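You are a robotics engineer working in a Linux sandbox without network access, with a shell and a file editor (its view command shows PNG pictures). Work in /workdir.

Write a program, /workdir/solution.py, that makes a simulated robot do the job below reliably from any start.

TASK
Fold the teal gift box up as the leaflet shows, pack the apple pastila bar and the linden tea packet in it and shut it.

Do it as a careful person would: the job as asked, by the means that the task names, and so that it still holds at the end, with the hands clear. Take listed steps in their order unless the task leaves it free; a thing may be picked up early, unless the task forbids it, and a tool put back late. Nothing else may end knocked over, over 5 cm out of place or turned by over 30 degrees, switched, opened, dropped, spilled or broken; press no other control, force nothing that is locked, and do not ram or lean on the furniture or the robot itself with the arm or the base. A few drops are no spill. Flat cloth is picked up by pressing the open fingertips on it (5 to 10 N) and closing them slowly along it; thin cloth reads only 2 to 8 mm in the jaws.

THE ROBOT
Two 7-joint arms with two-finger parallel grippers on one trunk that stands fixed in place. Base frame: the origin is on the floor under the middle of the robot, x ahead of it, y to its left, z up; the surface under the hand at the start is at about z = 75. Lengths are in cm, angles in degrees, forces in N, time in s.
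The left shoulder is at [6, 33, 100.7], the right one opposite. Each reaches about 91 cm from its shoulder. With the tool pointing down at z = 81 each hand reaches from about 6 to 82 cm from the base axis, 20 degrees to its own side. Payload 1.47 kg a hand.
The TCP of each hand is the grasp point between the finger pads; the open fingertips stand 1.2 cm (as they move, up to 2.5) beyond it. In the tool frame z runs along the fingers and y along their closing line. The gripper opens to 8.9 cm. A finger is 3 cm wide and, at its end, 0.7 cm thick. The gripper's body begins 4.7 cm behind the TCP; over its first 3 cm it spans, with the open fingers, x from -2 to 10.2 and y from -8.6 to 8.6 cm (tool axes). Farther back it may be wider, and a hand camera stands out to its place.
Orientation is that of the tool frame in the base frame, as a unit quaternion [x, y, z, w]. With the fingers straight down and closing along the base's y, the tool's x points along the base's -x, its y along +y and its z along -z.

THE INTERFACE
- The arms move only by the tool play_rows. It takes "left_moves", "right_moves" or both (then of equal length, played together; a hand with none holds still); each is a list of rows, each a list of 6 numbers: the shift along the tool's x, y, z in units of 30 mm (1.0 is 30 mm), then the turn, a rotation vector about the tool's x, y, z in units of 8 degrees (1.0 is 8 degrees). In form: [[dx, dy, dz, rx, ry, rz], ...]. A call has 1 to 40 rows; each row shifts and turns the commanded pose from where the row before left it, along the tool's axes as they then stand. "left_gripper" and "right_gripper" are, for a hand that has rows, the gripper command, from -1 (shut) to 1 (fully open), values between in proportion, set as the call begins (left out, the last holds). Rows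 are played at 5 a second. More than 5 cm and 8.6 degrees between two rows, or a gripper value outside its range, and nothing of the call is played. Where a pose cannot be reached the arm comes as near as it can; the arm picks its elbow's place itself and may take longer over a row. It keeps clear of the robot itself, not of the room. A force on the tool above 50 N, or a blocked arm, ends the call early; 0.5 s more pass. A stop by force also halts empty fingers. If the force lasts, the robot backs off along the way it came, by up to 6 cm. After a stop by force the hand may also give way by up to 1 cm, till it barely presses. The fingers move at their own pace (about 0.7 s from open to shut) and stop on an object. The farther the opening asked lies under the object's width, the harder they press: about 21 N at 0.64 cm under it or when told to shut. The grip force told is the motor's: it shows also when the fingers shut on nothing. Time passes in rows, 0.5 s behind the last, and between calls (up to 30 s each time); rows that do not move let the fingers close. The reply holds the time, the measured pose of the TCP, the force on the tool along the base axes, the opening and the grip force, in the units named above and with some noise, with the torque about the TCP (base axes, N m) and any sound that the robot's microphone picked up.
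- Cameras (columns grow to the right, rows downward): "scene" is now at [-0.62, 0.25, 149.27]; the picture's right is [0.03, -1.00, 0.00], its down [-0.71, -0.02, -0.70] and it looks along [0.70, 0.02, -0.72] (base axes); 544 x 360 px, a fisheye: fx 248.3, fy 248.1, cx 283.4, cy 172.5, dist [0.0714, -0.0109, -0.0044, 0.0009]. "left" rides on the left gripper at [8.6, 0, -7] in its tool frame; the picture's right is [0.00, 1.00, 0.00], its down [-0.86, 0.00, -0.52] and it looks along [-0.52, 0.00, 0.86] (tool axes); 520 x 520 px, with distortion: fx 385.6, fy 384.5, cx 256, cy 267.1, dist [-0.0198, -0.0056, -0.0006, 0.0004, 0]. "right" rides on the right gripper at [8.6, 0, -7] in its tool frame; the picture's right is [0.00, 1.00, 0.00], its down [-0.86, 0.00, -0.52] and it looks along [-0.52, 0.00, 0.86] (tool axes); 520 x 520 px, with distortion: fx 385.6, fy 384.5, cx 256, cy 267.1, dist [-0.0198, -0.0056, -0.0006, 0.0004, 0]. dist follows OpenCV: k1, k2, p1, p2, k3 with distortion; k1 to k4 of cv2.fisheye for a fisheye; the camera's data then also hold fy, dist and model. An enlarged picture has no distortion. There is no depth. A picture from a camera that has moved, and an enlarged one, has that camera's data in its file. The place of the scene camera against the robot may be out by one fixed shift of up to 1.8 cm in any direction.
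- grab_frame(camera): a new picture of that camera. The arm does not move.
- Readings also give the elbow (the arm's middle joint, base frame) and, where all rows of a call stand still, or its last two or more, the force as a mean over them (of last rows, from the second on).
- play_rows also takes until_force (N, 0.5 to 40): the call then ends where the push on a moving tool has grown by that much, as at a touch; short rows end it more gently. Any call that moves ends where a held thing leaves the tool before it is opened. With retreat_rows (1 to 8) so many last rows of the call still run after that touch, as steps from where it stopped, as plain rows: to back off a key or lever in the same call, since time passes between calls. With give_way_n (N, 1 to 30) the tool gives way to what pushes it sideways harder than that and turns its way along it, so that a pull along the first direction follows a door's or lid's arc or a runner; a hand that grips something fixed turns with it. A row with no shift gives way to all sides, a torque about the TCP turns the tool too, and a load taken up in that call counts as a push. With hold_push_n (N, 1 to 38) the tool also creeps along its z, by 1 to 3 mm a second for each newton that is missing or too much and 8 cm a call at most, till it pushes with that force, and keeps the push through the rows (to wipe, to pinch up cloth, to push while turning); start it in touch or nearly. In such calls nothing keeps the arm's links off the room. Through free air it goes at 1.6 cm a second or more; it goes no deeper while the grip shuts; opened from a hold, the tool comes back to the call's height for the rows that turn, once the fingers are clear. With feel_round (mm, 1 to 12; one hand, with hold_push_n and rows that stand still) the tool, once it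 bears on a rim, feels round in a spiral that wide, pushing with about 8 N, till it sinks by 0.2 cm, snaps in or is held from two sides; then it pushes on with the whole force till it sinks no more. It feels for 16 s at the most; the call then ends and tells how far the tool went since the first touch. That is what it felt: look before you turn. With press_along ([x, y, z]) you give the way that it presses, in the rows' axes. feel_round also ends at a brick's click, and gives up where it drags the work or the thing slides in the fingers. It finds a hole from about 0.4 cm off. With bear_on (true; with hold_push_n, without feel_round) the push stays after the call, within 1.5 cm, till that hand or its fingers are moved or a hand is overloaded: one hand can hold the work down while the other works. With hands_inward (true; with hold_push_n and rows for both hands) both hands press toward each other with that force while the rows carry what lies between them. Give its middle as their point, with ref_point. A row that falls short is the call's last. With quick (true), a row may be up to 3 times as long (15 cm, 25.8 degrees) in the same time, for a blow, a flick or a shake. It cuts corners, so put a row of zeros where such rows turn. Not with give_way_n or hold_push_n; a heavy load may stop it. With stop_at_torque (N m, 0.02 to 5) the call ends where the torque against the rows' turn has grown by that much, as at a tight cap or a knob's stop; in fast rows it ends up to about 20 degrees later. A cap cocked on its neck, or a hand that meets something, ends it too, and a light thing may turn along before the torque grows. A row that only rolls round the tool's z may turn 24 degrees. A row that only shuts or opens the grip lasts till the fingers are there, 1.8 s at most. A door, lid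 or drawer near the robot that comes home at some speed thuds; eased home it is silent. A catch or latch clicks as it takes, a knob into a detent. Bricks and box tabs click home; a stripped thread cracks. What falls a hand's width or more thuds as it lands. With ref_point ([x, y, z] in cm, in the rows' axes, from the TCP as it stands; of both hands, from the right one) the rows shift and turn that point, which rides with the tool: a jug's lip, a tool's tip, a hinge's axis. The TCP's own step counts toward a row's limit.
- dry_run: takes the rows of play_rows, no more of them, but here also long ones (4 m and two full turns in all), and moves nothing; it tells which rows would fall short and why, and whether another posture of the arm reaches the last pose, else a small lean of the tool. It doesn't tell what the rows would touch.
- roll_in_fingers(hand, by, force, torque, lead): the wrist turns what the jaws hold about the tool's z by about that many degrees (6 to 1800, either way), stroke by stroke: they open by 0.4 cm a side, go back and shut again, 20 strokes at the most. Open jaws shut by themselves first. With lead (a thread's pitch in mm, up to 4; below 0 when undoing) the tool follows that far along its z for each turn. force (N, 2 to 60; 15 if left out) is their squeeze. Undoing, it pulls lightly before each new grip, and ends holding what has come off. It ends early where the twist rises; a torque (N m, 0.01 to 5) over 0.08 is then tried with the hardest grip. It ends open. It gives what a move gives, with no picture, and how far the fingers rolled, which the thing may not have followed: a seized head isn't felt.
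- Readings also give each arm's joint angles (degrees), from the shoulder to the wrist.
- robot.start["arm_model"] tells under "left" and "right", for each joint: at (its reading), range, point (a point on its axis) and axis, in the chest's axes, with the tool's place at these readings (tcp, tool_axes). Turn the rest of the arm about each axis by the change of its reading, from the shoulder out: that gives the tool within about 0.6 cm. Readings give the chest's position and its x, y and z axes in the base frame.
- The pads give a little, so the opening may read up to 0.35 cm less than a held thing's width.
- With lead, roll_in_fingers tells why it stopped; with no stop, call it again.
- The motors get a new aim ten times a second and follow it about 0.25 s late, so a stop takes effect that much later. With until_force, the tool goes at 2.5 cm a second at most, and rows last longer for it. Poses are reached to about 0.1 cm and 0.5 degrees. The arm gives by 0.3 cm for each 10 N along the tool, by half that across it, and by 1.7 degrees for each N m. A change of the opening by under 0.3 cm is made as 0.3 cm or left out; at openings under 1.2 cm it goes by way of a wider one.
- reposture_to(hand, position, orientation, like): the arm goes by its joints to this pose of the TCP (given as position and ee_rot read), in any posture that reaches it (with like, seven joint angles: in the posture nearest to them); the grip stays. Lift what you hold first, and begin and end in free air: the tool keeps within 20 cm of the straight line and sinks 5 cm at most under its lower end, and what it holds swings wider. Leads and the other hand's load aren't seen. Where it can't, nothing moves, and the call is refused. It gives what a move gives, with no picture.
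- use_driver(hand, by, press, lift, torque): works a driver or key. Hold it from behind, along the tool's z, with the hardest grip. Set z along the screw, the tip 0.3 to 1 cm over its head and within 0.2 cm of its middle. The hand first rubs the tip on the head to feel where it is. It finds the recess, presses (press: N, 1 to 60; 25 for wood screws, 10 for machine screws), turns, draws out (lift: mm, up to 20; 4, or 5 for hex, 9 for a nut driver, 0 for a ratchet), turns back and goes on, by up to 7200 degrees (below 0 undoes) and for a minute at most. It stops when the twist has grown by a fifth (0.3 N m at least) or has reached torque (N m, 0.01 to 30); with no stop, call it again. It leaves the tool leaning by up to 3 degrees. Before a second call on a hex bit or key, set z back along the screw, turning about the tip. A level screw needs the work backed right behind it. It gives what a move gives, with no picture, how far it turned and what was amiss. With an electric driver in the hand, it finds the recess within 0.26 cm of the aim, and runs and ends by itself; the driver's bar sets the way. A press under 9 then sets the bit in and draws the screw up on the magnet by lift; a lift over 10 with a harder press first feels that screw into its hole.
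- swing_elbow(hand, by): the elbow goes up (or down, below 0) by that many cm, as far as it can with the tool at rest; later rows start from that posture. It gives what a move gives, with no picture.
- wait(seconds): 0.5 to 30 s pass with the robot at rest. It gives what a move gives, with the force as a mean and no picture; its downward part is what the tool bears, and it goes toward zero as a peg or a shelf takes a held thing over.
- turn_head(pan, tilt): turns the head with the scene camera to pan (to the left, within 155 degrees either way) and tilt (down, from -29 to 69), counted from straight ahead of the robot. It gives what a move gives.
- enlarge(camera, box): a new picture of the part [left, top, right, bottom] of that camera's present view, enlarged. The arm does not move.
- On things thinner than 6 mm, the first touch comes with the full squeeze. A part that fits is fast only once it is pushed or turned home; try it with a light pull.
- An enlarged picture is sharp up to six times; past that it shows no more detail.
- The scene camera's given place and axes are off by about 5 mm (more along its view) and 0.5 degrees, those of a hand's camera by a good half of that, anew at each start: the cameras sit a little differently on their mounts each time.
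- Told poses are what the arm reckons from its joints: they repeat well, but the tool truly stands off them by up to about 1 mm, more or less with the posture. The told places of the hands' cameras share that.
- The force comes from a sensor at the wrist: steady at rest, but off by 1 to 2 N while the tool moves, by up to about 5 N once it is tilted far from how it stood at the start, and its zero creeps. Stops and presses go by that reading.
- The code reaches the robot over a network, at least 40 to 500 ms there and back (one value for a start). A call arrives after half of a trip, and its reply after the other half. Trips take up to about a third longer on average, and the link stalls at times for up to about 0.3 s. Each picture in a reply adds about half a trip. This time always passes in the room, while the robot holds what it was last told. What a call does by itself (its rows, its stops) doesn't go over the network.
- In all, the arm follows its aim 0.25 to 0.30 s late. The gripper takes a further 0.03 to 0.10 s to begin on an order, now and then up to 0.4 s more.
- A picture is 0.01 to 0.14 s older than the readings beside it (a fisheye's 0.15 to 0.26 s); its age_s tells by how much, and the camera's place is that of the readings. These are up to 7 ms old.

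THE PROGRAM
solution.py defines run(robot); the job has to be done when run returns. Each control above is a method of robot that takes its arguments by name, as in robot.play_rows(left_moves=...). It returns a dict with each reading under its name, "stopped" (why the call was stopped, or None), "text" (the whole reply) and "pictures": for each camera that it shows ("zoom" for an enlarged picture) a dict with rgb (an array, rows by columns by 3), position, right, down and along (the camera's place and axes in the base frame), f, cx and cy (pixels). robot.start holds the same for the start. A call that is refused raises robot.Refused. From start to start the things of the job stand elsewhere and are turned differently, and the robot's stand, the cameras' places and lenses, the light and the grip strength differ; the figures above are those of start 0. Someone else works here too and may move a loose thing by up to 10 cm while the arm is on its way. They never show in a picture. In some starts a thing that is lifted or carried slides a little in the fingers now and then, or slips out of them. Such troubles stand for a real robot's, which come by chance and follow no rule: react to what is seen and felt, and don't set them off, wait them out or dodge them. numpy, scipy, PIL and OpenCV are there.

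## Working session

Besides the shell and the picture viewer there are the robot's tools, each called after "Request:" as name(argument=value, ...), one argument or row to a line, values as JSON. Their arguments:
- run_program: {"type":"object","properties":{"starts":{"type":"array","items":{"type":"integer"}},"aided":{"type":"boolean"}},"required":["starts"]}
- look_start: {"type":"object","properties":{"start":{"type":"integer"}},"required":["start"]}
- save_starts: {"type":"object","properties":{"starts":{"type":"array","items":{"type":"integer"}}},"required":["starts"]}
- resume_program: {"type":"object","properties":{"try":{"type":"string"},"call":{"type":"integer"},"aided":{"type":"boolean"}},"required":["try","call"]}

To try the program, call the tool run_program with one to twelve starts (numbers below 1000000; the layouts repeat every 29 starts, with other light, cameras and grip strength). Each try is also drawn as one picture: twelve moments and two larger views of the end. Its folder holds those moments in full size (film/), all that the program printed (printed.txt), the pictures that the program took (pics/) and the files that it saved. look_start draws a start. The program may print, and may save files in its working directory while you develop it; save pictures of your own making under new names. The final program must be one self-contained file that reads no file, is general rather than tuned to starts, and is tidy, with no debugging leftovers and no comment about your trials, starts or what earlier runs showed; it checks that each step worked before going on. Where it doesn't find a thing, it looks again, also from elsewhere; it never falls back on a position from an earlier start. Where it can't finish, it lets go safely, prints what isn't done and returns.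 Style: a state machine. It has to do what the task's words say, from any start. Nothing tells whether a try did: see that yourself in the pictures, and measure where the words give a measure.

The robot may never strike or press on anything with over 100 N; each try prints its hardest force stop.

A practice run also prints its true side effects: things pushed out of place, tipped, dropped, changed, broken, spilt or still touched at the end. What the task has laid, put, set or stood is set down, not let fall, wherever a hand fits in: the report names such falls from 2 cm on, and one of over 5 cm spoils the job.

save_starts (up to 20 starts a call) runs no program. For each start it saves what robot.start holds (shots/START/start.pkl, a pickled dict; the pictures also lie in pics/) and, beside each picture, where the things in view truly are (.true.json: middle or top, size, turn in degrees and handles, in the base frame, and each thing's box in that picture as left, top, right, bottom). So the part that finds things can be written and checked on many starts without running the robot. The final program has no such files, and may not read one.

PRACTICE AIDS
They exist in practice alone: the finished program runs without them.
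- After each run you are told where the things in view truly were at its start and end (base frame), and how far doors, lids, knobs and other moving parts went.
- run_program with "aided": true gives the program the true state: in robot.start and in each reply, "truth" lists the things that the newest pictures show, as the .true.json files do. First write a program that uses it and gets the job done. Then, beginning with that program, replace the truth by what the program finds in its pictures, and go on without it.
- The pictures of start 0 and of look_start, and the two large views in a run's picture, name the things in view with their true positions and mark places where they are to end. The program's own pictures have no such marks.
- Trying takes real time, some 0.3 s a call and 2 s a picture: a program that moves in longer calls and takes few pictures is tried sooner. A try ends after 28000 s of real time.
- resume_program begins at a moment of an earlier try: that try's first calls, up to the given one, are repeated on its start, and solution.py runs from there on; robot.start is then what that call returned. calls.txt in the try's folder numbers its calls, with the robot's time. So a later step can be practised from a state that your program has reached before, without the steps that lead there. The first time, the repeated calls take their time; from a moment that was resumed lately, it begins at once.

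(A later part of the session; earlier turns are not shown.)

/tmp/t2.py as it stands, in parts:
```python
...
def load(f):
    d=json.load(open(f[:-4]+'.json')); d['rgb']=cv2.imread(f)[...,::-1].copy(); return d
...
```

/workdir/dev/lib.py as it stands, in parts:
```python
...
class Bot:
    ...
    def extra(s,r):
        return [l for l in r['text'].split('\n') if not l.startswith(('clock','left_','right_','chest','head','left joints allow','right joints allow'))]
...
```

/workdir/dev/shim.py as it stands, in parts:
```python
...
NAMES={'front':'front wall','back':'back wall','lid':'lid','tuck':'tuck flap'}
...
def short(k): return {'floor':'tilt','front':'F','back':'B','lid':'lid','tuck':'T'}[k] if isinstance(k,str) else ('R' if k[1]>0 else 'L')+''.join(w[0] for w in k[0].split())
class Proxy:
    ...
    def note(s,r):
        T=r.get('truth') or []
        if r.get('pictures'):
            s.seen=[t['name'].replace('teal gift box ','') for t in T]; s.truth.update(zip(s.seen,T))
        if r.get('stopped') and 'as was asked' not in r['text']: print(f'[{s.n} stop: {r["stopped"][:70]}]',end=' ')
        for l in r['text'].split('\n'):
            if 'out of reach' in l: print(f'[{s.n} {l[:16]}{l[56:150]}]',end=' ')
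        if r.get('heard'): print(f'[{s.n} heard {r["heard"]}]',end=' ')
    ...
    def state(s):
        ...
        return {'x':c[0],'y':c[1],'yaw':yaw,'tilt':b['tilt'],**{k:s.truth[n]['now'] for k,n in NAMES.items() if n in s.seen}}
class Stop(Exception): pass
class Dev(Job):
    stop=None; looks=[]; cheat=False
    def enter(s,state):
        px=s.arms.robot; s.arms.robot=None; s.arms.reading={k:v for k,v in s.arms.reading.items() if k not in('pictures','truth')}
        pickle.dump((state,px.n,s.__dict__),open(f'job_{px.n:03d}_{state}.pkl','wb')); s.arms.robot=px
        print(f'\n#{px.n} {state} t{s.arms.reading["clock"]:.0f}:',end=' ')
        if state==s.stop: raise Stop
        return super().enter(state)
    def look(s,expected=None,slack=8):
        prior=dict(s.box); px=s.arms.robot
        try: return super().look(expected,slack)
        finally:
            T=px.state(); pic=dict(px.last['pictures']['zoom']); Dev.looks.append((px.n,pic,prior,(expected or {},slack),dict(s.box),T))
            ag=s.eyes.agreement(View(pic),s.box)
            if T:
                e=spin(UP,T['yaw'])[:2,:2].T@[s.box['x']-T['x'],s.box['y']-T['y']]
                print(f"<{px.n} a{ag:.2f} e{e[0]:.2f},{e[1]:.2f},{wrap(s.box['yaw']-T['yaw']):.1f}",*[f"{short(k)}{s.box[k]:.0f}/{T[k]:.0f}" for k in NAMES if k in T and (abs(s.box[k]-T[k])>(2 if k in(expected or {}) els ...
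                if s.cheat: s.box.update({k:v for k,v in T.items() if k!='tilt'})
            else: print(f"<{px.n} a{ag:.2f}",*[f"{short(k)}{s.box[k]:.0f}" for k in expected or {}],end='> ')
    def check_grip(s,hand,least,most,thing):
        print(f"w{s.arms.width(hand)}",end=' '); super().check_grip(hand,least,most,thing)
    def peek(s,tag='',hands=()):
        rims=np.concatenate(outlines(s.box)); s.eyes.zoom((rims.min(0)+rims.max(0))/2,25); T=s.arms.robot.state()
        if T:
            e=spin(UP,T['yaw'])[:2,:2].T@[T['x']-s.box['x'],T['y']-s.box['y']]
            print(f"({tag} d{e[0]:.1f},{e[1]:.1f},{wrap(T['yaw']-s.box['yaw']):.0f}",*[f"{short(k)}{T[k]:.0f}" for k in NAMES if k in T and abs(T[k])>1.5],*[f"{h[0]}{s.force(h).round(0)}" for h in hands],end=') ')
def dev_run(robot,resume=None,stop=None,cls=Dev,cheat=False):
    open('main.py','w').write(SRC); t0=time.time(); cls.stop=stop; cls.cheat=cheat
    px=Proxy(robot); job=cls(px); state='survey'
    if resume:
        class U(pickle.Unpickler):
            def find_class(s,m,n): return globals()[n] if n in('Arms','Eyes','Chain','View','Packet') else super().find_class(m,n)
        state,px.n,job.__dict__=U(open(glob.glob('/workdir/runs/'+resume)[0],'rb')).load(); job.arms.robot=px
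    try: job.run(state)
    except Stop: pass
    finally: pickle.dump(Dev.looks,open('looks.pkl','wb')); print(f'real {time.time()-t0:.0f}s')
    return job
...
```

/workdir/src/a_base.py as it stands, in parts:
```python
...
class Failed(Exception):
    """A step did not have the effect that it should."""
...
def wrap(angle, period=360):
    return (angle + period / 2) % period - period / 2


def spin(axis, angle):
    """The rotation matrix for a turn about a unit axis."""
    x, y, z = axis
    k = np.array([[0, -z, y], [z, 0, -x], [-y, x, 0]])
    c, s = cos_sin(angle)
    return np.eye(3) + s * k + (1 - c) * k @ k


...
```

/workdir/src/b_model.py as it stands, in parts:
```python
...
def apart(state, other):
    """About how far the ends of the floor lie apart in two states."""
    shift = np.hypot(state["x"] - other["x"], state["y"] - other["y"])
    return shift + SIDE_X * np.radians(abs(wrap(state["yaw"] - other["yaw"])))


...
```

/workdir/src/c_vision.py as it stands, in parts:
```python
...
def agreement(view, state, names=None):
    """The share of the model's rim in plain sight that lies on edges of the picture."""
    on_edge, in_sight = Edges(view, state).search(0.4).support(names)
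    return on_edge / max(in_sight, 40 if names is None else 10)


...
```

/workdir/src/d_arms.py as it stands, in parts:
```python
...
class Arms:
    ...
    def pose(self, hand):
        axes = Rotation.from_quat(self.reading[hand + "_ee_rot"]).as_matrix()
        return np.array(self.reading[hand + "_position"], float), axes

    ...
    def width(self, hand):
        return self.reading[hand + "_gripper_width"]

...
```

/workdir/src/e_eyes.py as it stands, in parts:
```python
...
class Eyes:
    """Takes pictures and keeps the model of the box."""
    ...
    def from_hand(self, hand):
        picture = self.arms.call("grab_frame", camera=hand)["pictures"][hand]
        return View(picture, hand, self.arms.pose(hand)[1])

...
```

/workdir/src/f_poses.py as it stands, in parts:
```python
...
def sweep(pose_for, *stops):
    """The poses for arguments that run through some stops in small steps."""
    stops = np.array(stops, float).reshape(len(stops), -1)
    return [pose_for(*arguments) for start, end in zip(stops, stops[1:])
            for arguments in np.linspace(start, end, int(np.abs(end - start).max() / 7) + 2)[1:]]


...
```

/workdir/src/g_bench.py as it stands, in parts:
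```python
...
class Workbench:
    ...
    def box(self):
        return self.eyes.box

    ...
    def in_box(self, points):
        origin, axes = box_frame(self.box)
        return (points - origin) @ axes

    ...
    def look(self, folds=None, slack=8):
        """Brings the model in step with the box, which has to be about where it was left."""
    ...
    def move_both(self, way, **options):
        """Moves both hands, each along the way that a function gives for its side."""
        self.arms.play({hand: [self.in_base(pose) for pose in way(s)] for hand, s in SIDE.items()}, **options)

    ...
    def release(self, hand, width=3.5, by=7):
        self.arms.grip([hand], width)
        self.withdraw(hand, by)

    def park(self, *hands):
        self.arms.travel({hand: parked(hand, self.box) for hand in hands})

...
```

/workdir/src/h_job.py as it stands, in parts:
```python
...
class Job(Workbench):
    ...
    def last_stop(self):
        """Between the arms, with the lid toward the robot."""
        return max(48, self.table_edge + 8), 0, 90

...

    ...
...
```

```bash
        self.move(hand, *[turned(self.aim(hand), point, axis, a) for a in steps], **options)

    def withdraw(self, hand, by):
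        self.arms.shift(hand, -by * self.arms.aim[hand][1][:, 2])

    def release(self, hand, width=3.5, by=7):
        self.arms.grip([hand], width)
        self.withdraw(hand, by)

    def park(self, *hands):
        self.arms.travel({hand: parked(hand, self.box) for hand in hands})

    def reachable(self, hand, leans, pose_for):
        """The first of some leans with which a hand gets to a pose."""
        for lean in leans:
            if self.arms.reaches(hand, self.in_base(pose_for(lean))):
                return lean
        raise Failed(f"the box is out of the {hand} hand's reach")

    def check_grip(self, hand, least, most, thing):
        if not least <= self.arms.width(hand) <= most:
            raise Failed(f"the {hand} hand does not hold the {thing}")

    def take_card(self, hand, pose, width, thing):
        """Comes to a standing piece of card along the fingers, looks once more, and grips it."""
        self.travel(hand, shifted(backed(pose, 5), 2 * UP), width)
        self.look()
        if self.move(hand, backed(pose, 5), pose, step=2, until_force=10):
            raise Failed(f"a finger met something beside the {thing}")
        self.arms.grip([hand], 0)
        self.check_grip(hand, 0.12, 0.8, thing)

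    def take_front_wall(self, hand, x, lean, camera, angle=None, height=3.9):
        """Grips the front wall as a handle, and turns it to an angle if one is given."""
        self.take_card(hand, on_front_wall(x, self.box["front"], lean, camera, height), 4, "front wall")
        if angle is not None:
            self.move(hand, on_front_wall(x, angle, lean, camera, height), still=1)
            self.box["front"] = angle
        self.look({"front": self.box["front"]}, 3)

    def carry_box(self, hand, *stops):
        """Slides the box over the table by the wall that a hand holds."""
        grip, states = self.aim(hand), glide(self.box, *stops)
        try:
            self.arms.play({hand: [compose(box_frame(state), grip) for state in states]}, still=2, carrying=True)
        finally:
            position, axes = compose(self.arms.pose(hand), relative(grip, (np.zeros(3), np.eye(3))))
            self.box.update(x=position[0], y=position[1], yaw=np.degrees(np.arctan2(axes[1, 0], axes[0, 0])))
        self.check_grip(hand, 0.12, 0.8, "front wall")

    def feel(self, hand, direction, force, stride, thing):
        """Steps along a direction till the hand pushes that way with about a force."""
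        for _ in range(8):
            felt = -self.force(hand) @ direction
            if felt > 0.8 * force:
                return
            step = stride if felt < 0.4 * force else 0.05 * (force - felt)
            self.move(hand, shifted(self.aim(hand), step * direction), step=0.2, still=2)
        raise Failed(f"{thing} was not felt")

    def hold_down(self, hand, pose, force):
        """Presses on the floor of the box from a pose just over it, and stays pressing."""
        self.move(hand, pose, step=2)
        self.arms.press(hand, force, bear_on=True)
        if self.force(hand)[2] < force / 3:
            raise Failed("the floor of the box is not held down")

    # -------- packets

    @staticmethod
    def grasp_pose(packet):
        """The pose, in the base frame, for taking a packet by its long sides."""
        along = spin(UP, wrap(packet.yaw, 180))[:, 0]
        return posed(packet.place + 0.55 * UP, leaning((0, 0), along), fingertip(packet.size[1]))

    def pick(self, packet):
        """Takes a packet up, and tells with which hand."""
        hand, width = LEFT if packet.place[1] > 0 else RIGHT, packet.size[1]
        for _ in range(4):
            expected = packet.place
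            self.arms.travel({hand: shifted(self.grasp_pose(packet), 9 * UP)}, FULL_WIDTH, still=2)
            if not self.eyes.find_packet(packet, self.eyes.from_hand(hand), expected, 20):
                view = self.eyes.view_from_above(hand, expected, distance=36)
                if not self.eyes.find_packet(packet, view, expected, 25):
                    raise Failed(f"the {packet.name} is not where it was")
            elif np.linalg.norm(packet.place - expected) < 1.5:
                break
        grasp = self.grasp_pose(packet)
        self.arms.travel({hand: shifted(grasp, 8 * UP)}, width + 2.5)
        if self.arms.play({hand: [grasp]}, step=1, until_force=6):
            raise Failed(f"a finger met something beside the {packet.name}")
        self.arms.grip([hand], width - 0.35)
        self.held[hand] = packet
        self.arms.play({hand: [shifted(grasp, 1.5 * UP)]}, step=1, still=1, carrying=True)
        self.check_packet(hand)
        return hand

    def holds_packet(self, hand):
        return hand in self.held and -0.25 < self.arms.width(hand) - self.held[hand].size[1] < 0.4

    def check_packet(self, hand):
        if not self.holds_packet(hand):
            raise Failed(f"the {hand} hand does not hold the {self.held[hand].name}")

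    def lower(self, hand, level):
        """Lowers a packet till it touches, and tells whether it has come down to a level over the table."""
        tip = fingertip(self.arms.width(hand))
        goal = shifted(self.arms.aim[hand], (level + 0.05 - self.where(hand, tip)[2]) * UP)
        self.arms.play({hand: [goal]}, step=0.25, until_force=4)
        return self.where(hand, tip)[2] < level + 2.5

    def leave_packet(self, hand):
        self.release(hand, self.held.pop(hand).size[1] + 1, 13)

    def let_go(self):
        """Puts back what a hand holds, frees both hands and takes them out of the way."""
        for hand in SIDE:
            self.arms.aim[hand] = self.arms.pose(hand)
        for hand in SIDE:
            try:
                if self.holds_packet(hand):
                    self.arms.shift(hand, (OVER_WALLS - self.where(hand)[2]) * UP)
                    self.arms.travel({hand: shifted(self.grasp_pose(self.held[hand]), 9 * UP)})
                    self.lower(hand, 0)
                    self.leave_packet(hand)
                self.held.pop(hand, None)
                if np.linalg.norm(self.arms.aim[hand][0] - parked(hand, self.box)[0]) > 3:
                    self.release(hand, self.arms.width(hand) + 2, 9)
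                    self.arms.shift(hand, max(0, 20 - self.where(hand)[2]) * UP)
                    self.park(hand)
            except self.troubles as trouble:
                print(f"The {hand} hand is not clear: {trouble}.")
E
cat > src/h_job.py <<'E'


# ---------------------------------------------------------------- the job

State = namedtuple("State", "doing tries resume unsure")
ANY_ANGLE = range(0, 101, 5)
FRONT_LOOSE = {"front": ANY_ANGLE}
BACK_LOOSE = {"front": range(60, 101, 5), "back": ANY_ANGLE, "lid": range(-45, 6, 5)}
LID_LOOSE = {"lid": range(-45, 96, 5), **dict.fromkeys([("wing", 1), ("wing", -1), "tuck"], ANY_ANGLE)}

# For each state: what it does, how often it is tried, the state to go on from after trouble in it,
# and the folds that such trouble leaves at unknown angles.
STATES = {
    "survey": State("finding the box", 4, "survey", {}),
    "make_room": State("making room round the box", 8, "make_room", {}),
    "raise_front": State("raising the front wall", 5, "raise_front", FRONT_LOOSE),
    "crease_front": State("creasing the front wall", 4, "raise_front", FRONT_LOOSE),
    "raise_back": State("raising the back wall", 4, "raise_back", BACK_LOOSE),
    "crease_back": State("creasing the back wall", 3, "raise_back", BACK_LOOSE),
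    "fold_ears": State("folding the ears in", 5, "fold_ears", {"front": range(60, 101, 5)}),
    "lock_sides": State("rolling the side walls over into their slots", 5, "lock_sides",
                        {(panel, s): ANY_ANGLE for panel in ("outer", "top", "inner") for s in HAND}),
    "pack": State("packing the tea and the bar", 10, "pack", {}),
    "bend_wings": State("bending the lid's wings", 4, "bend_wings", LID_LOOSE),
    "crease_wings": State("creasing the lid's wings", 3, "bend_wings", LID_LOOSE),
    "shut_lid": State("shutting the lid", 3, "bend_wings", LID_LOOSE),
    "press_lid": State("pressing the lid home", 4, "press_lid", LID_LOOSE),
}


class Job(Workbench):
    """The state machine. Each state does one step, checks it, and gives the state that follows."""

    def __init__(self, robot):
        super().__init__(robot)
        self.tea = Packet("linden tea packet", "yellow", (8.5, 5.2, 1.8))
        self.bar = Packet("apple pastila bar", "red", (11.0, 4.0, 1.8))
        self.table_edge = None
        self.side = 1  # the lid first swings to the robot's left (1) or right (-1)
        self.pinch_radius = None
        self.walls_up, self.eared, self.locked, self.packed = False, [], [], []
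        self.broken_off, self.failures = None, Counter()

    def run(self, state="survey"):
        while state:
            try:
                state = self.enter(state)
            except self.troubles as trouble:
                state = self.break_off(state, trouble)

    def enter(self, state):
        return getattr(self, state)()

    def break_off(self, state, trouble):
        """Lets go after trouble, and gives up a step that has been tried too often."""
        if state != "recover":
            self.broken_off = state
        step = STATES[self.broken_off]
        print(f"Trouble in {step.doing}: {trouble}.")
        self.let_go()
        self.failures[step.doing] += 1
        if self.failures[step.doing] < step.tries:
            return "survey" if self.broken_off == "survey" else "recover"
        undone = [other.doing for other in STATES.values()]
        print("Not done: " + ", ".join(undone[undone.index(step.doing):]) + ".")
        return None

    def recover(self):
        """Looks at the box afresh, and sees that no packet has come into the way."""
        step = STATES[self.broken_off]
        self.box["floor"] = 0
        state, share, _ = self.eyes.estimate(self.box, step.unsure)
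        if share > 0.55:
            self.eyes.box = state
        else:
            self.eyes.find_box(step.unsure)
        if len(self.locked) < 2:
            self.clear_packets()
        return step.resume

    @property
    def carrier(self):
        """The hand that takes the box by its front wall."""
        return HAND[-self.side]

    @property
    def helper(self):
        return HAND[self.side]

    def way_aside(self):
        """Back from the leaflet, then round till the lid points to the helper's side."""
        x = max(44, self.table_edge + 9.5)
        return (x, self.box["y"], self.box["yaw"]), (x, -8 * self.side, 90 - 90 * self.side)

    def last_stop(self):
        """Between the arms, with the lid toward the robot."""
        return max(48, self.table_edge + 8), 0, 90

    def stands_at(self, stop):
        return apart(self.box, dict(zip(("x", "y", "yaw"), stop))) < 4

    # -------- getting ready

    def survey(self):
        self.arms.travel({hand: parked(hand, self.box) for hand in SIDE}, FULL_WIDTH)
        self.eyes.find_box({})
        self.eyes.calibrate(LEFT if self.box["y"] > 0 else RIGHT)
        self.table_edge = self.eyes.find_table_edge()
        return "make_room"

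    def make_room(self):
        self.clear_packets()
        return "raise_front"

    def clear_packets(self):
        """Moves each packet that the box or a hand would sweep over to a free place."""
        if not self.walls_up:
            self.side = 1 if cos_sin(self.box["yaw"])[0] > 0 else -1
        for packet in (self.tea, self.bar):
            self.eyes.seek_packet(packet)
            plan, top = self.eyes.map_table()
            room = self.clearance(plan, packet)
            if room[tuple(plan.cells(packet.place)[::-1])] < 1:
                self.move_packet(packet, self.free_place(plan, top, room > 3, packet))

    def clearance(self, plan, packet):
        """For each cell of a plan, the gap between a packet there and all that has yet to be swept over."""
        unswept = np.ones(plan.points.shape[:2], np.uint8)
        first = [self.box, *([] if self.walls_up else glide(self.box, *self.way_aside()))]
        second = glide(first[-1], self.last_stop())
        for state in first:
            for outline in outlines(state):
                cv2.fillConvexPoly(unswept, plan.cells(outline), 0)
        for state in second:
            cv2.circle(unswept, plan.cells(box_frame(state)[0]).tolist(), 23, 0, -1)
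        for state, lane in ((first[-1], 41 * EY), (second[-1], 35 * EX), (second[-1], -35 * EX)):
            origin, axes = box_frame(state)
            cv2.line(unswept, plan.cells(origin).tolist(), plan.cells(origin + axes @ lane).tolist(), 0, 7)
        return cv2.distanceTransform(unswept, cv2.DIST_L2, 5) - packet.radius

    def free_place(self, plan, top, aside, packet):
        """The nearest place for a packet that is aside, on bare table and within easy reach."""
        cv2.circle(top, plan.cells(packet.place).tolist(), int(packet.radius) + 3, 1, -1)
        bare = cv2.distanceTransform(top, cv2.DIST_L2, 5) > packet.radius + 2
        shoulder = self.arms.chains[LEFT if packet.place[1] > 0 else RIGHT].points[0]
        free = aside & bare & (np.abs(np.linalg.norm((plan.points - shoulder)[..., :2], axis=2) - 50) < 15)
        if not free.any():
            raise Failed(f"there is no free place for the {packet.name}")
        return min(plan.points[free], key=lambda point: np.linalg.norm(point - packet.place))

    def move_packet(self, packet, goal):
        hand = self.pick(packet)
        self.arms.play({hand: [shifted(self.arms.aim[hand], goal - packet.place)]}, step=2.5, still=1, carrying=True)
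        self.check_packet(hand)
        self.lower(hand, 0)
        self.leave_packet(hand)
        packet.place = goal
        self.park(hand)

    # -------- the front and back walls

    def raise_front(self):
        """One hand holds the floor down; the other lifts the front wall by its edge and grips it."""
        side, hand = self.side, self.carrier
        x, camera = -2.5 * side, side * EX
        self.look()
        if cos_sin(self.box["yaw"])[1] > -0.3:
            spot, facing, leans = (x, 0.5, 1.3), camera, [(0, 45), (-30 * side, 45)]
        else:
            spot, facing, leans = (-6 * side, 1.5, 1.3), EY, [(-30 * side, 14), (-40 * side, 0), (-50 * side, 0)]
        lean = self.reachable(self.helper, leans, lambda lean: posed(spot, leaning(lean, facing)))
        hold = posed(spot, leaning(lean, facing))
        self.travel(self.helper, shifted(hold, 6 * UP), 0)
        self.look()
        self.hold_down(self.helper, hold, 35)
        self.look()

        lean = self.reachable(hand, (0, 15, 30, 40), lambda lean: by_front_edge(x, lean, camera))
        by_edge = partial(by_front_edge, x, lean, camera)
        for _ in range(3):
            if self.box["front"] < 16:
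                self.lift_edge(hand, by_edge)
                self.look({"front": range(0, 46, 3)})
        angle = self.box["front"]
        if angle < 16:
            raise Failed("the front wall's edge does not come up")

        self.travel(hand, by_edge(angle, -2, gap=1), 3.5)
        self.move(hand, by_edge(angle, 1.3, gap=0.8), step=1.5)
        self.move(hand, *[by_edge(a, np.interp(a, (20, 60), (1.3, 0.9))) for a in np.linspace(angle, 88, 10)], step=0.5)
        grip = on_front_wall(x, 90, -side * lean, camera)
        self.move(hand, shifted(grip, 1.4 * EY), step=0.5, still=1)
        self.move(hand, grip, width=0, step=0.3, still=4)
        self.check_grip(hand, 0.12, 0.8, "front wall")
        self.withdraw(self.helper, 10)
        self.park(self.helper)
        self.arms.shift(hand, 0.04 * self.force(hand)[2] * UP)
        self.look({"front": 90})
        return "crease_front"

    def lift_edge(self, hand, by_edge):
        """Presses a pad against the front wall's edge, drags that up by friction, and lets it go."""
        push, width = 20, 6
        self.travel(hand, by_edge(drop=-4, gap=0.8, width=width), width)
        self.move(hand, by_edge(drop=-0.2, gap=0.8, width=width), step=2, still=2)
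        self.feel(hand, -UP, 4, 0.2, "the table")
        stages = np.linspace(self.box["front"], 46, 4)
        for start, end in zip(stages, stages[1:]):
            self.feel(hand, EY, push, 0.4, "the edge of the front wall")
            arc = [FRONT_HEIGHT * (ray(-EY, a) - ray(-EY, start)) for a in np.linspace(start, end, 11)[1:]]
            self.move(hand, *[shifted(self.aim(hand), step) for step in arc], still=2)
            if -self.force(hand)[1] < 3:
                break
            push *= 0.8
        self.move(hand, shifted(self.aim(hand), -1.5 * EY), by_edge(drop=-4.6, gap=1, width=width), step=1, still=1)

    def crease_front(self):
        """Draws the blank aside and folds its front wall far over, so that it springs back to nearly upright."""
        hand = self.carrier
        self.carry_box(hand, *self.way_aside())
        self.look({"front": 90})
        self.roll(hand, FRONT_HINGE, EX, -64)
        self.arms.wait(10)
        self.roll(hand, FRONT_HINGE, EX, 72)
        self.release(hand, 4, 6)
        self.look({"front": 80, ("front ear", 1): -8, ("front ear", -1): -8})
        if self.box["front"] < 68:
            raise Failed("the front wall does not stay up")
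        return "raise_back"

    def raise_back(self):
        """Tips the blank to get a finger under its far end, and swings that up."""
        hand, holder, camera = self.helper, self.carrier, self.side * EX
        rest = self.box["front"]

        def scoop(y, z):
            return by_pad((0, y, z), EY, 52, camera, 6)

        def swing(radius, angle):
            return scoop(*(BACK_HINGE + radius * ray(EY, angle))[1:])

        self.take_front_wall(holder, 0, 0, camera, 90)
        if not self.stands_at(self.way_aside()[-1]):
            self.carry_box(holder, *self.way_aside())
            self.look()
        self.travel(hand, scoop(34, 5), 6)
        angle = self.tip_blank(holder, rest - 38) if self.box["back"] < 10 else 90
        self.move(hand, scoop(32, 1), scoop(25, 1), step=1.5)
        self.roll(holder, FRONT_HINGE, EX, angle - rest, still=2)
        self.box.update(floor=0, front=rest)
        self.release(holder, 4, 5)
        hold = posed((0, -2, 1.4), leaning((0, -20), -EY), fingertip(5))
        self.travel(holder, backed(hold, 9), 5)
        self.hold_down(holder, hold, 22)
        self.move(hand, *sweep(swing, (19.3, 0), (19.3, 96), (19.3, 45)), swing(28, 40), step=2)
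        self.box["back"] = 45
        self.look({"back": range(0, 91, 4), "front": rest, "lid": self.box["lid"]})
        if self.box["back"] < 25:
            raise Failed("the back wall did not come up")
        return "crease_back"

    def tip_blank(self, hand, angle):
        """Turns the front wall outward till its crease has lifted the blank's far end; tells the wall's angle."""
        turned_to = 90
        for _ in range(5):
            self.roll(hand, FRONT_HINGE, EX, turned_to - angle, still=2)
            self.box["floor"] = 6
            self.look({"floor": range(15), "front": angle + 8}, 4)
            if 3.5 < self.box["floor"] < 7.5:
                return angle
            turned_to, angle = angle, angle + self.box["floor"] - 5.5
        raise Failed("the blank does not tip")

    def crease_back(self):
        """Pushes the back wall far over with shut fingers, while the other hand holds the floor."""
        hand, holder, rest = self.helper, self.carrier, self.box["back"] + self.box["lid"] * 0.7
        push = partial(behind_back_wall, camera=self.side * EX)
        self.arms.grip([hand], 0)
        self.move(hand, push(28, rest - 6, 65), push(20, rest - 6, 65), step=2)
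        self.move(hand, *sweep(push, (20, rest - 6, 65), (20, 82, 60), (4.8, 84, 50), (4.8, 160, 45)), step=1.5)
        self.arms.wait(10)
        self.move(hand, *sweep(push, (4.8, 160, 45), (4.8, 70, 48)), step=1.5)
        self.move(hand, push(15, 15, 55), push(22, 22, 45))
        self.park(hand)
        self.withdraw(holder, 12)
        self.box.update(back=78, lid=-25)
        self.look({"back": range(40, 91, 4), "lid": range(-45, 1, 5), "front": self.box["front"],
                   ("back ear", 1): -8, ("back ear", -1): -8})
        if self.box["back"] < 65:
            raise Failed("the back wall does not stay up")
        self.walls_up = True
        return "fold_ears"

    def centre_box(self):
        """Brings the box to its last stop, unless it stands there."""
        if self.stands_at(self.last_stop()):
            return
        hand, front = self.carrier, self.box["front"]
        self.take_front_wall(hand, 0, 0, self.side * EX, height=5.4 if self.packed else 3.9)
        self.carry_box(hand, self.last_stop())
        self.release(hand, 4, 8)
        self.look({"front": front, "back": self.box["back"], "lid": self.box["lid"]}, 5)

    # -------- the ears and the side walls

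    def hold_by_front(self, side, angle=None):
        """The hand of one side holds the box by that end of its front wall."""
        self.take_front_wall(HAND[side], 4.5 * side, 18 * side, side * EX, angle)

    def fold_ears(self):
        """One hand holds the box; the other pushes the two ears of its own side in."""
        side = -self.side if self.eared else self.side
        hand, holder = HAND[side], HAND[-side]
        ears = {-1: ("front ear", side), 1: ("back ear", side)}
        self.centre_box()
        rest = self.box["front"]
        self.hold_by_front(-side, 88)
        self.arms.shift(holder, -0.6 * UP)
        for end in ears:
            push = [by_ear(side, end, *spot) for spot in
                    ((3.2, -1, 48), (2.2, 1, 48), (0.4, 3, 44), (-1.8, 3.6, 30), (-3, 3.1, 27))]
            self.travel(hand, by_ear(side, end, 9, -3, 48, 8), 0)
            self.move(hand, by_ear(side, end, 8, -3, 48), by_ear(side, end, 3.5, -3, 48), step=2)
            self.move(hand, *push, step=1)
            self.arms.wait(3)
            self.move(hand, by_ear(side, end, -1.8, 3.6, 27), by_ear(side, end, 0.5, 3.2, 40),
                      by_ear(side, end, 4, 3, 48), by_ear(side, end, 7, 3, 48, 6), step=1.5)
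        self.arms.shift(hand, 5 * UP)
        self.release(holder, 3, 8)
        view = self.look({"front": rest, "back": self.box["back"], **dict.fromkeys(ears.values(), 89)})
        for ear in ears.values():
            if any(agreement(view, {**self.box, ear: angle}, [ear]) > 0.6 for angle in range(-15, 46, 10)):
                raise Failed(f"a {ear[0]} still sticks out")
        self.eared.append(side)
        return "fold_ears" if len(self.eared) < 2 else "lock_sides"

    def lock_sides(self):
        """One hand holds the box; the other folds the double wall of its own side and locks it."""
        side = self.side if self.locked else -self.side
        self.centre_box()
        self.travel(HAND[side], posed((20 * side, 0, 12), leaning((20 * side, 0), -EY)))
        if self.locked:
            self.hold_by_front(-side)
        else:
            self.take_card(HAND[-side], posed((-8.5 * side, 0.3, 2.9), leaning((0, 0), -EY)), 3, "ears")
            self.look({"front": self.box["front"]})
        self.bend_side(side)
        self.roll_side_in(side)
        self.click_side(side)
        self.locked.append(side)
        self.arms.clicks = 0
        self.box.update({("outer", side): 89, ("top", side): 93, ("inner", side): 87})
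        if len(self.locked) == 2:
            self.park(LEFT, RIGHT)
        self.look({"front": 89, "back": 89, "lid": self.box["lid"]}, 2)
        return "lock_sides" if len(self.locked) < 2 else "pack"

    def bend_side(self, side):
        """Tips the box to get a finger under a side wall, swings that up and bends its top over."""
        hand, holder, out = HAND[side], HAND[-side], side * EX

        def scoop(point):
            return by_pad(point, out, 52, -EY, SCOOP_WIDTH)

        self.roll(holder, -SIDE_X * out, -side * EY, 8, still=2)
        self.travel(hand, scoop(25 * out + 4 * UP), SCOOP_WIDTH)
        self.move(hand, scoop(25 * out + UP), scoop(19.3 * out + UP), step=1.5)
        self.roll(holder, -SIDE_X * out, -side * EY, -8)
        self.move(hand, *[scoop(SIDE_X * out + HALF_CARD * UP + 10.5 * ray(out, a)) for a in np.linspace(5, 90, 14)],
                  step=1.5)
        self.move(hand, *[scoop(8.5 * out + 6.95 * UP + 4.2 * ray(out, a)) for a in np.linspace(90, 165, 11)], step=1)
        self.move(hand, *[scoop(x * out + z * UP) for x, z in ((7, 10), (12, 10.5), (21, 10))], step=2)

    def roll_side_in(self, side):
        """Rolls a side wall over its ears with the jaws astride it, squeezes it and drags its tabs down."""
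        hand, out = HAND[side], side * EX

        def astride(x, z, lean, width=3.5):
            axes = leaning(lean * out, -EY)
            return posed(x * out + z * UP, axes, pad_tip(axes, out, width))

        self.move(hand, astride(21, 5, 52), width=3.5, still=2)
        self.move(hand, astride(17, 4.6, 52), astride(12, 5.3, 52), step=1.5)
        self.move(hand, astride(10, 5.6, 52), astride(9.2, 5.6, 45), astride(9.1, 5.5, 28), astride(9.1, 5.3, 12),
                  step=0.4, turn=3, still=2)
        if not self.locked:
            self.square_walls(HAND[-side])
        self.move(hand, astride(9.1, 5, 0), astride(9.1, 2.8, 0), astride(9.05, 1, 0), step=0.4, turn=3, still=2)
        self.release(HAND[-side], 3, 8)
        for width in (2.4, 1.5, 0):
            self.move(hand, astride(9.05, 1, 0, max(width, 1)), width=width, step=0.3, still=4)
        self.check_grip(hand, 0.7, 1.3, "folded side wall")
        self.arms.press(hand, 30)
        self.arms.shift(hand, 0.03 * (self.force(hand)[2] - 10) * UP)
        self.release(hand, 3, 7)

    def square_walls(self, hand):
        """Drags the clamped ears down, which draws the front and back walls upright."""
        for _ in range(8):
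            self.arms.shift(hand, -min(0.9, self.where(hand)[2] - 0.7) * UP)
            if self.where(hand)[2] < 1 or self.force(hand)[2] > 38:
                break
        self.arms.shift(hand, 0.05 * (self.force(hand)[2] - 8) * UP)

    def click_side(self, side):
        """Presses on top of a side wall, till both its tabs have clicked into their slots."""
        hand = HAND[side]
        for y in (0, 2.8, -2.8):
            pose = posed((8.3 * side, y, 7), leaning((0, 0), -EY))
            self.move(hand, shifted(pose, UP), width=0, still=3)
            self.move(hand, pose)
            self.arms.press(hand, 36, 12)
            self.withdraw(hand, 4)
            if self.arms.clicks >= 2:
                return
        raise Failed("the side wall's tabs did not click in")

    # -------- packing

    def pack(self):
        """Lays the tea across the floor, or the bar along the box on top of it."""
        packet = self.bar if self.packed else self.tea
        level = 2 * HALF_CARD + sum(other.size[2] for other in self.packed)
        self.look()
        if not self.stands_at(self.last_stop()):
            self.centre_box()
            self.park(self.carrier)
        self.eyes.seek_packet(packet)
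        if not self.lies_in_box(packet):
            if np.all(np.abs(self.in_box(packet.place)[:2]) < (SIDE_X, WALL_Y)):
                packet.place = packet.place + level * UP
            self.lay_in_box(self.pick(packet), packet, level)
        self.packed.append(packet)
        return "pack" if len(self.packed) < 2 else "bend_wings"

    def lies_in_box(self, packet):
        """Whether a packet lies in the box and leaves room for the lid's flaps."""
        x, y, _ = self.in_box(packet.corners(*packet.place, packet.yaw)).T
        return np.abs(x).max() < 7.5 and -4.9 < y.min() and y.max() < 5.9

    def lay_in_box(self, hand, packet, level):
        side = SIDE[hand]
        axes = leaning((0, 0), -EY if packet is self.tea else side * EX)
        middle = np.array([0, 0.2, 0])

        def holding(point):
            return posed(point, axes, fingertip(packet.size[1]))

        if abs(self.where(hand)[0]) > 16:
            self.travel(hand, holding((20 * side, 0, 2.5)), carrying=True)
            self.look()
        self.move(hand, shifted(self.aim(hand), (OVER_WALLS - self.where(hand)[2]) * UP), carrying=True)
        self.travel(hand, holding(middle + OVER_WALLS * UP), still=2, carrying=True)
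        self.check_packet(hand)
        self.move(hand, holding(middle + OVER_WALLS * UP - self.slide_in_fingers(hand) * axes[:, 0]), carrying=True)
        if not self.lower(hand, level):
            raise Failed(f"the {packet.name} did not go down into the box")
        still_held = self.holds_packet(hand)
        self.leave_packet(hand)
        packet.place = self.in_base((middle + level * UP, axes))[0]
        seen = self.eyes.find_packet(packet, self.eyes.from_hand(hand), packet.place, 14)
        self.park(hand)
        self.look()
        if not (self.lies_in_box(packet) if seen else still_held):
            raise Failed(f"the {packet.name} does not lie well in the box")

    def slide_in_fingers(self, hand):
        """How far the middle of a packet lies from the fingers that hold it, toward the hand's camera."""
        packet, (position, axes) = self.held[hand], self.arms.pose(hand)
        centre = position + axes @ fingertip(packet.size[1]) - 0.55 * UP
        found = match_packet(self.eyes.from_hand(hand), self.box, packet, centre, 10)
        return 0 if found is None else (found[:2] - centre[:2]) @ axes[:2, 0]

    # -------- the lid

    @property
    def lid(self):
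        """The lid's angle, counted from level and wide open."""
        return self.box["back"] + self.box["lid"]

    def bend_wings(self):
        """Both hands grip the wings and fold them half way."""
        self.look({"lid": self.box["lid"]})
        if not self.stands_at(self.last_stop()) and self.lid < 100:
            self.centre_box()
            self.park(self.carrier)
        lid, folds = self.lid, {s: self.box["wing", s] for s in HAND}
        if min(folds.values()) > 30:
            return "crease_wings"
        self.arms.travel({hand: self.in_base(backed(wing_grip(s, lid, folds[s]), 7)) for hand, s in SIDE.items()}, 5)
        self.look()
        self.move_both(lambda s: [wing_grip(s, lid, folds[s])], step=2)
        self.arms.grip(SIDE, 0)
        for hand in SIDE:
            self.check_grip(hand, 0.12, 0.6, "lid's wing")
        self.move_both(lambda s: sweep(partial(wing_grip, s), (lid, folds[s]), (76, 85), (68, 48)), still=1)
        self.arms.grip(SIDE, 3)
        self.move_both(lambda s: [backed(wing_grip(s, 68, 48), 7)])
        self.box.update({("wing", s): 43 for s in HAND})
        self.look({"lid": self.box["lid"] + 4})
        return "crease_wings"

    def pinch(self, side, lid, x, gap=3.1, width=PINCH_WIDTH):
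        return wing_pinch(side, self.pinch_radius, lid, x, gap, width)

    def unpinch(self, hand, lid):
        self.move(hand, self.pinch(SIDE[hand], lid, 5.2), width=PINCH_WIDTH, step=0.7, still=2)
        self.move(hand, self.pinch(SIDE[hand], lid, 20), step=1.5)

    def crease_wings(self):
        """Both hands pinch the wings flat on the lid; the left one then holds the lid up."""
        lid = self.lid
        self.pinch_radius = np.interp(lid, (110, 140), (5.2, 8.2))
        self.arms.travel({hand: self.in_base(self.pinch(s, lid, 16)) for hand, s in SIDE.items()}, PINCH_WIDTH)
        self.move_both(lambda s: [self.pinch(s, lid, 4.8)], step=0.7, still=1)
        self.move_both(lambda s: [self.pinch(s, lid, 4.8, 0.45, 0.6)], width=0, step=0.7, still=3)
        for hand in SIDE:
            self.check_grip(hand, 0.55, 1.2, "folded wing")
        self.arms.wait(10)
        self.unpinch(RIGHT, lid)
        self.move(LEFT, *[self.pinch(1, a, 4.8, 0.45, 0.6) for a in np.linspace(lid, 115, 9)], still=2)
        self.box.update({("wing", 1): 172, ("wing", -1): 103})
        self.look({"lid": 112 - self.box["back"]}, 2)
        return "shut_lid"

    def shut_lid(self):
        """Creases the tuck flap, and keeps it folded while the lid comes down."""
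        lid = self.lid
        above = shifted(behind_tuck(lid, -35, 4), 5 * UP)
        self.move(RIGHT, self.pinch(-1, lid, 20, width=0), width=0)
        self.travel(RIGHT, shifted(above, -14 * EX))
        self.move(RIGHT, above, behind_tuck(lid, -35, 4))
        self.move(RIGHT, *[behind_tuck(lid, a, 3.8) for a in np.linspace(-20, 120, 17)], step=1, still=2)
        self.move(RIGHT, *[behind_tuck(lid, a, 4.2) for a in np.linspace(120, 30, 9)], step=1.5)
        self.move(RIGHT, backed(astride_tuck(lid, 122), 5), step=1.5)
        self.arms.grip([RIGHT], SADDLE_WIDTH)
        self.move(RIGHT, astride_tuck(lid, 100), step=0.6, still=2)

        self.unpinch(LEFT, lid)
        self.travel(LEFT, shifted(backstop(3), 16 * EX + 3 * UP), 0)
        self.move(LEFT, backstop(3))
        self.move(LEFT, backstop(0), step=1)
        self.move(RIGHT, astride_tuck(lid, 122), step=0.6, still=2)
        self.move(RIGHT, *[astride_tuck(a, 122) for a in np.linspace(lid, 157, 13)], step=0.6, turn=4, still=1)
        self.move(RIGHT, *[astride_tuck(157 + 6 * t, 122, 35 * t) for t in np.linspace(0, 1, 6)], step=0.6, turn=6)
        self.move(RIGHT, *[astride_tuck(163 + 17 * t, 122, 35 + 30 * t) for t in np.linspace(0, 1, 6)],
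                  step=0.5, turn=6, still=3)
        self.arms.shift(RIGHT, 4 * UP)
        self.move(LEFT, backstop(3), shifted(backstop(3), 16 * EX + 6 * UP))
        self.park(LEFT, RIGHT)
        self.box.update({("wing", 1): 95, ("wing", -1): 95, "tuck": 80, "lid": 85})
        self.look({"lid": range(40, 96, 5)})
        if self.lid < 160:
            raise Failed("the lid's flaps did not go into the box")
        return "press_lid"

    def press_lid(self):
        if self.lid < 160:
            return "bend_wings"
        self.travel(RIGHT, posed((0, -3.5, 12), leaning((-10, 0), -EX)), 0)
        self.move(RIGHT, shifted(self.aim(RIGHT), -3 * UP), step=1, still=1)
        self.arms.press(RIGHT, 15, 15)
        self.withdraw(RIGHT, 8)
        self.park(RIGHT)
        self.box.update(tuck=90, lid=90)
        self.look({"lid": range(40, 96, 5)})
        if self.lid < 172:
            raise Failed("the lid does not stay shut")
        print("The box is folded, packed and shut.")
        return None


def run(robot):
    Job(robot).run()
E
python - <<'E'
def sub(p,*pairs):
    s=open(p).read()
    for old,new in pairs:
        assert s.count(old)==1,(p,old,s.count(old)); s=s.replace(old,new)
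    open(p,'w').write(s)
sub('/workdir/src/a_base.py',('import Counter','import Counter, namedtuple'))
sub('/workdir/src/b_model.py',('''        self.place, self.yaw = None, 0.0
''','''        self.radius = np.linalg.norm(size[:2]) / 2
        self.place, self.yaw = None, 0.0
'''))
E
python - <<'E'
import sys,pickle; sys.path.insert(0,'/workdir/dev')
from shim import *
for run in('072_start2','072_start15','072_start19'):
    L=pickle.load(open(f'/workdir/runs/{run}/looks.pkl','rb'))
    for n,pic,prior,(folds,slack),res,T in L[12:]:
        v=View(pic)
        print(n,*[f"{short(k)}{T.get(k,999):.0f}:{max(agreement(v,{**res,k:a},[k]) for a in range(-15,46,10)):.2f}" for k in [(a,s) for a in('front ear','back ear') for s in(1,-1)]],*[f"{short(k)}{T[k]:.0f}" for k in T if k in NAMES and k[0] in('outer','top','inner','wing')])
E
```

```text
143 Rfe-14:1.00 Lfe-10:0.81 Rbe-13:0.00 Lbe-13:0.10 Ro0 Rt-0 Ri-0 Rw0 Lo0
157 Rfe-14:1.00 Lfe89:0.10 Rbe-13:0.20 Lbe89:0.00 Ro0 Rt-0 Rw0 Lo0 Lt-0 Li0 Lw0
163 Rfe-14:1.00 Lfe89:0.00 Rbe-13:0.10 Lbe89:0.00 Ro0 Rt-0 Rw0 Lo0 Lt-0 Li0
177 Rfe90:0.10 Lfe89:0.10 Rbe90:0.30 Lbe89:0.30 Ro0 Rt-0 Ri-0 Rw0 Lo0 Lt-0 Lw0
182 Rfe999:0.10 Lfe89:0.00 Rbe999:0.30 Lbe89:0.30 Rt-0 Ri-0 Rw0 Lo0 Lt-0 Li0 Lw0
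213 Rfe90:0.00 Lfe89:0.00 Rbe90:0.00 Lbe89:0.30 Ro90 Rt89 Ri90 Rw0 Lo0 Lw0
219 Rfe90:0.00 Lfe89:0.20 Rbe90:0.14 Lbe999:0.40 Ro90 Rt89 Ri90 Rw0 Lt0 Li0 Lw0
244 Rfe90:0.00 Lfe90:0.00 Rbe999:0.10 Lbe90:0.11 Ro90 Rt89 Ri90 Lo90 Lt93 Li86 Lw0
246 Rfe999:0.00 Lfe999:0.05 Rbe999:0.10 Lbe999:0.12 Rw0 Lw0
274 Rfe999:0.00 Lfe999:0.05 Rbe999:0.10 Lbe999:0.12 Rw0 Lw0
300 Rfe999:0.05 Lfe999:0.00 Rbe999:0.11 Lbe999:0.12 Rw0 Lw0
308 Rfe999:0.12 Lfe999:0.13 Rbe90:0.00 Lbe90:0.00 Ro90 Rt89 Ri90 Rw42 Lo90 Lt93 Li86 Lw43
316 Rfe90:0.00 Lfe999:0.00 Rbe90:0.00 Lbe999:0.00 Ro90 Rt89 Ri90 Rw172 Lt93 Lw103
342 Rfe999:0.05 Lfe999:0.00 Rbe999:0.00 Lbe999:0.00
122 Rfe-16:0.85 Lfe-12:1.00 Rbe-11:0.23 Lbe-11:0.31 Ro0 Rt-0 Ri0 Rw0 Lo0
136 Rfe-16:0.90 Lfe89:0.10 Rbe-11:0.15 Lbe91:0.15 Ro0 Rt-0 Rw0 Lo0 Lt0 Li0 Lw0
142 Rfe-16:1.00 Lfe89:0.00 Rbe-11:0.08 Lbe91:0.14 Ro0 Rt-0 Rw0 Lo0 Lt0 Li0
156 Rfe86:0.10 Lfe89:0.10 Rbe90:0.29 Lbe91:0.29 Ro0 Rt-0 Ri0 Rw0 Lo0 Lt0 Lw0
161 Rfe999:0.10 Lfe90:0.00 Rbe999:0.29 Lbe90:0.29 Rt-0 Ri0 Rw0 Lo0 Lt0 Li0 Lw0
192 Rfe90:0.00 Lfe89:0.00 Rbe90:0.00 Lbe90:0.28 Ro90 Rt93 Ri86 Rw0 Lo0 Lw0
198 Rfe90:0.00 Lfe89:0.10 Rbe90:0.00 Lbe999:0.35 Ro90 Rt93 Ri86 Rw0 Lt0 Li0 Lw0
223 Rfe90:0.00 Lfe90:0.00 Rbe999:0.00 Lbe90:0.00 Ro90 Rt93 Ri86 Lo90 Lt93 Li86 Lw0
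225 Rfe999:0.00 Lfe999:0.05 Rbe999:0.00 Lbe999:0.00 Rw0 Lw0
239 Rfe999:0.00 Lfe999:0.05 Rbe999:0.00 Lbe999:0.00 Rw0 Lw0
253 Rfe999:0.05 Lfe999:0.00 Rbe999:0.00 Lbe999:0.00 Rw0 Lw0
261 Rfe999:0.08 Lfe999:0.00 Rbe90:0.00 Lbe90:0.00 Ro90 Rt93 Ri86 Rw43 Lo90 Lt93 Li86 Lw43
269 Rfe90:0.00 Lfe999:0.05 Rbe90:0.00 Lbe999:0.00 Ro90 Rt93 Ri86 Rw172 Lt93 Lw103
295 Rfe999:0.05 Lfe999:0.00 Rbe999:0.00 Lbe999:0.00
108 Rfe-15:1.00 Lfe-11:0.95 Rbe-9:0.43 Lbe-9:0.50 Ro0 Rt0 Ri-0 Rw0 Lo0
122 Rfe-15:1.00 Lfe90:0.00 Rbe-9:0.54 Lbe89:0.36 Ro0 Rt-0 Rw0 Lo0 Lt-0 Li-0 Lw0
128 Rfe-15:1.00 Lfe90:0.00 Rbe-9:0.50 Lbe89:0.23 Ro0 Rt-0 Rw0 Lo0 Lt0 Li-0
142 Rfe90:0.00 Lfe90:0.00 Rbe88:0.43 Lbe89:0.36 Ro0 Rt-0 Ri-0 Rw0 Lo0 Lt-0 Lw0
147 Rfe999:0.00 Lfe89:0.00 Rbe999:0.38 Lbe90:0.38 Rt-0 Ri-0 Rw0 Lo0 Lt-0 Li-0 Lw0
178 Rfe90:0.00 Lfe90:0.00 Rbe90:0.00 Lbe89:0.29 Ro90 Rt90 Ri89 Rw0 Lo0 Lw0
184 Rfe90:0.00 Lfe90:0.00 Rbe90:0.00 Lbe999:0.29 Ro90 Rt90 Ri89 Rw0 Lt0 Li0 Lw0
209 Rfe90:0.00 Lfe90:0.00 Rbe999:0.00 Lbe90:0.00 Ro90 Rt90 Ri89 Lo90 Lt93 Li86 Lw0
211 Rfe999:0.00 Lfe999:0.05 Rbe999:0.00 Lbe999:0.00 Rw0 Lw0
```

```bash
cd /workdir; python - <<'E'
def sub(p,*pairs):
    s=open(p).read()
    for old,new in pairs:
        assert s.count(old)==1,(p,old,s.count(old)); s=s.replace(old,new)
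    open(p,'w').write(s)
sub('src/h_job.py',
('''        for ear in ears.values():
            if any(agreement(view, {**self.box, ear: angle}, [ear]) > 0.6 for angle in range(-15, 46, 10)):
                raise Failed(f"a {ear[0]} still sticks out")
''','''        if any(agreement(view, {**self.box, ears[-1]: angle}, [ears[-1]]) > 0.6 for angle in range(-15, 46, 10)):
            raise Failed("an ear still sticks out")
'''),
('''        self.release(hand, 4, 8)
        self.look({"front": front,''','''        self.release(hand, 4, 8)
        self.park(hand)
        self.look({"front": front,'''),
('''        if not self.stands_at(self.last_stop()):
            self.centre_box()
            self.park(self.carrier)
        self.eyes.seek''','''        self.centre_box()
        self.eyes.seek'''),
('''        if not self.stands_at(self.last_stop()) and self.lid < 100:
            self.centre_box()
            self.park(self.carrier)
''','''        if self.lid < 100:
            self.centre_box()
'''),
('''        self.move_both(lambda s: sweep(partial(wing_grip, s), (lid, folds[s]), (76, 85), (68, 48)), still=1)
''','''        self.move_both(lambda s: sweep(partial(wing_grip, s), (lid, folds[s]), (76, 85)), still=2)
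        self.move_both(lambda s: sweep(partial(wing_grip, s), (76, 85), (68, 48)), still=1)
'''))
s=open('dev/shim.py').read()
a=s.index('    def look(s,expected'); b=s.index('    def check_grip')
s=s[:a]+'''    def look(s,folds=None,slack=8):
        v=super().look(folds,slack)
        for k,a in (folds or {}).items():
            if k[0]=='back ear' and a==89: s.eyes.from_hand(HAND[k[1]]); Dev.extra.append((s.arms.robot.n,'ear',k,s.arms.robot.last['pictures'][HAND[k[1]]],s.arms.pose(HAND[k[1]]),dict(s.box)))
        return v
    def true_packet(s,p):
        px=s.arms.robot
        for n in px.seen:
            if p.name.split()[1] in n: return px.truth[n]
    def slide_in_fingers(s,hand):
        d=super().slide_in_fingers(hand); p=s.held[hand]; t=s.true_packet(p); pos,ax=s.arms.pose(hand)
        Dev.extra.append((s.arms.robot.n,'hand',p.name,s.arms.robot.last['pictures'][hand],(pos,ax),dict(s.box),t))
        print(f'slide {d:.2f}',*([((np.array(t['centre'])-pos)@ax).round(2),t.get('tilt')] if t else []),end=' '); return d
    def lies_in_box(s,p):
        r=super().lies_in_box(p); t=s.true_packet(p)
        print(f'{p.colour} at',s.in_box(p.place).round(1),*(['true',s.in_box(np.array(t['centre'])).round(1),t.get('tilt')] if t else []),r,end=' '); return r
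'''+s[b:]
s=s.replace("stop=None; looks=[]; cheat=False","stop=None; looks=[]; extra=[]; cheat=False")
s=s.replace('''class Stop(Exception): pass
''','''class Stop(Exception): pass
_estimate=Eyes.estimate
def estimate(s,guess,folds,slack=8):
    px=s.arms.robot; st,ag,v=r=_estimate(s,guess,folds,slack)
    if not isinstance(px,Proxy): return r
    T=px.state(); Dev.looks.append((px.n,dict(px.last['pictures']['zoom']),dict(guess),(folds,slack),dict(st),T))
    if T:
        e=spin(UP,T['yaw'])[:2,:2].T@[st['x']-T['x'],st['y']-T['y']]; ey=wrap(st['yaw']-T['yaw'])
        out=[f"{short(k)}{st[k]:.0f}/{T[k]:.0f}" for k in NAMES if k in T and (abs(st[k]-T[k])>(3.5 if k in folds else 14))]
        if T['tilt']>1 or st['floor']: out.append(f"tilt{st['floor']:.1f}/{T['tilt']}")
        if np.abs(e).max()>.28 or abs(ey)>.9: out.append(f"e{e[0]:.2f},{e[1]:.2f},{ey:.1f}")
        if apart(st,guess)>1: out.append(f"moved{apart(st,guess):.1f}")
        if out or ag<.6: print(f"<{px.n} a{ag:.2f}",*out,end='> ')
    else: print(f"<{px.n} a{ag:.2f}",*[f"{short(k)}{st[k]:.0f}" for k in folds],end='> ')
    return r
Eyes.estimate=estimate
''')
s=s.replace('''print(f'\\n#{px.n} {state} t{s.arms.reading["clock"]:.0f}:',end=' ')''','''print(f'\\n#{px.n} {state} F{s.box["front"]:.0f} B{s.box["back"]:.0f} L{s.box["lid"]:.0f}:',end=' ',flush=True)''')
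s=s.replace('''        print(f"w{s.arms.width(hand)}",end=' '); super()''','''        if thing[:6]=='folded': print(f"w{s.arms.width(hand)}",end=' ')
        super()''')
s=s.replace("print(f'real {time.time()-t0:.0f}s')","pickle.dump(Dev.extra,open('extra.pkl','wb')); print(f'real {time.time()-t0:.0f}s')")
s=s.replace('''print(f'[{s.n} stop: {r["stopped"][:70]}]',end=' ')''','''print(f'[{s.n} stop: {r["stopped"][11:70] if "left the tool" not in r["stopped"] else "left tool"}]',end=' ')''')
open('dev/shim.py','w').write(s)
E
cat > solution.py <<'E'
import sys; sys.path.insert(0,'/workdir/dev')
from shim import *
def run(robot):
    j=dev_run(robot)
E
python -c "
import sys; sys.path.insert(0,'dev'); from shim import *
import json
for t in json.load(open('shots/5/pics/000_scene.true.json')) if os.path.exists('shots/5/pics/000_scene.true.json') else []: 
    if 'gift' not in str(t): print(t)
"; ls shots/5 shots/5/pics; cat src/?_*.py > /tmp/all.py; python -m pyflakes /tmp/all.py 2>&1 | head
```

```text
time_s
things
shots/5:
pics
start.pkl

shots/5/pics:
000_left.json
000_left.png
000_left.true.json
000_right.json
000_right.png
000_right.true.json
000_scene.json
000_scene.png
000_scene.true.json
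python3.13: No module named pyflakes
```

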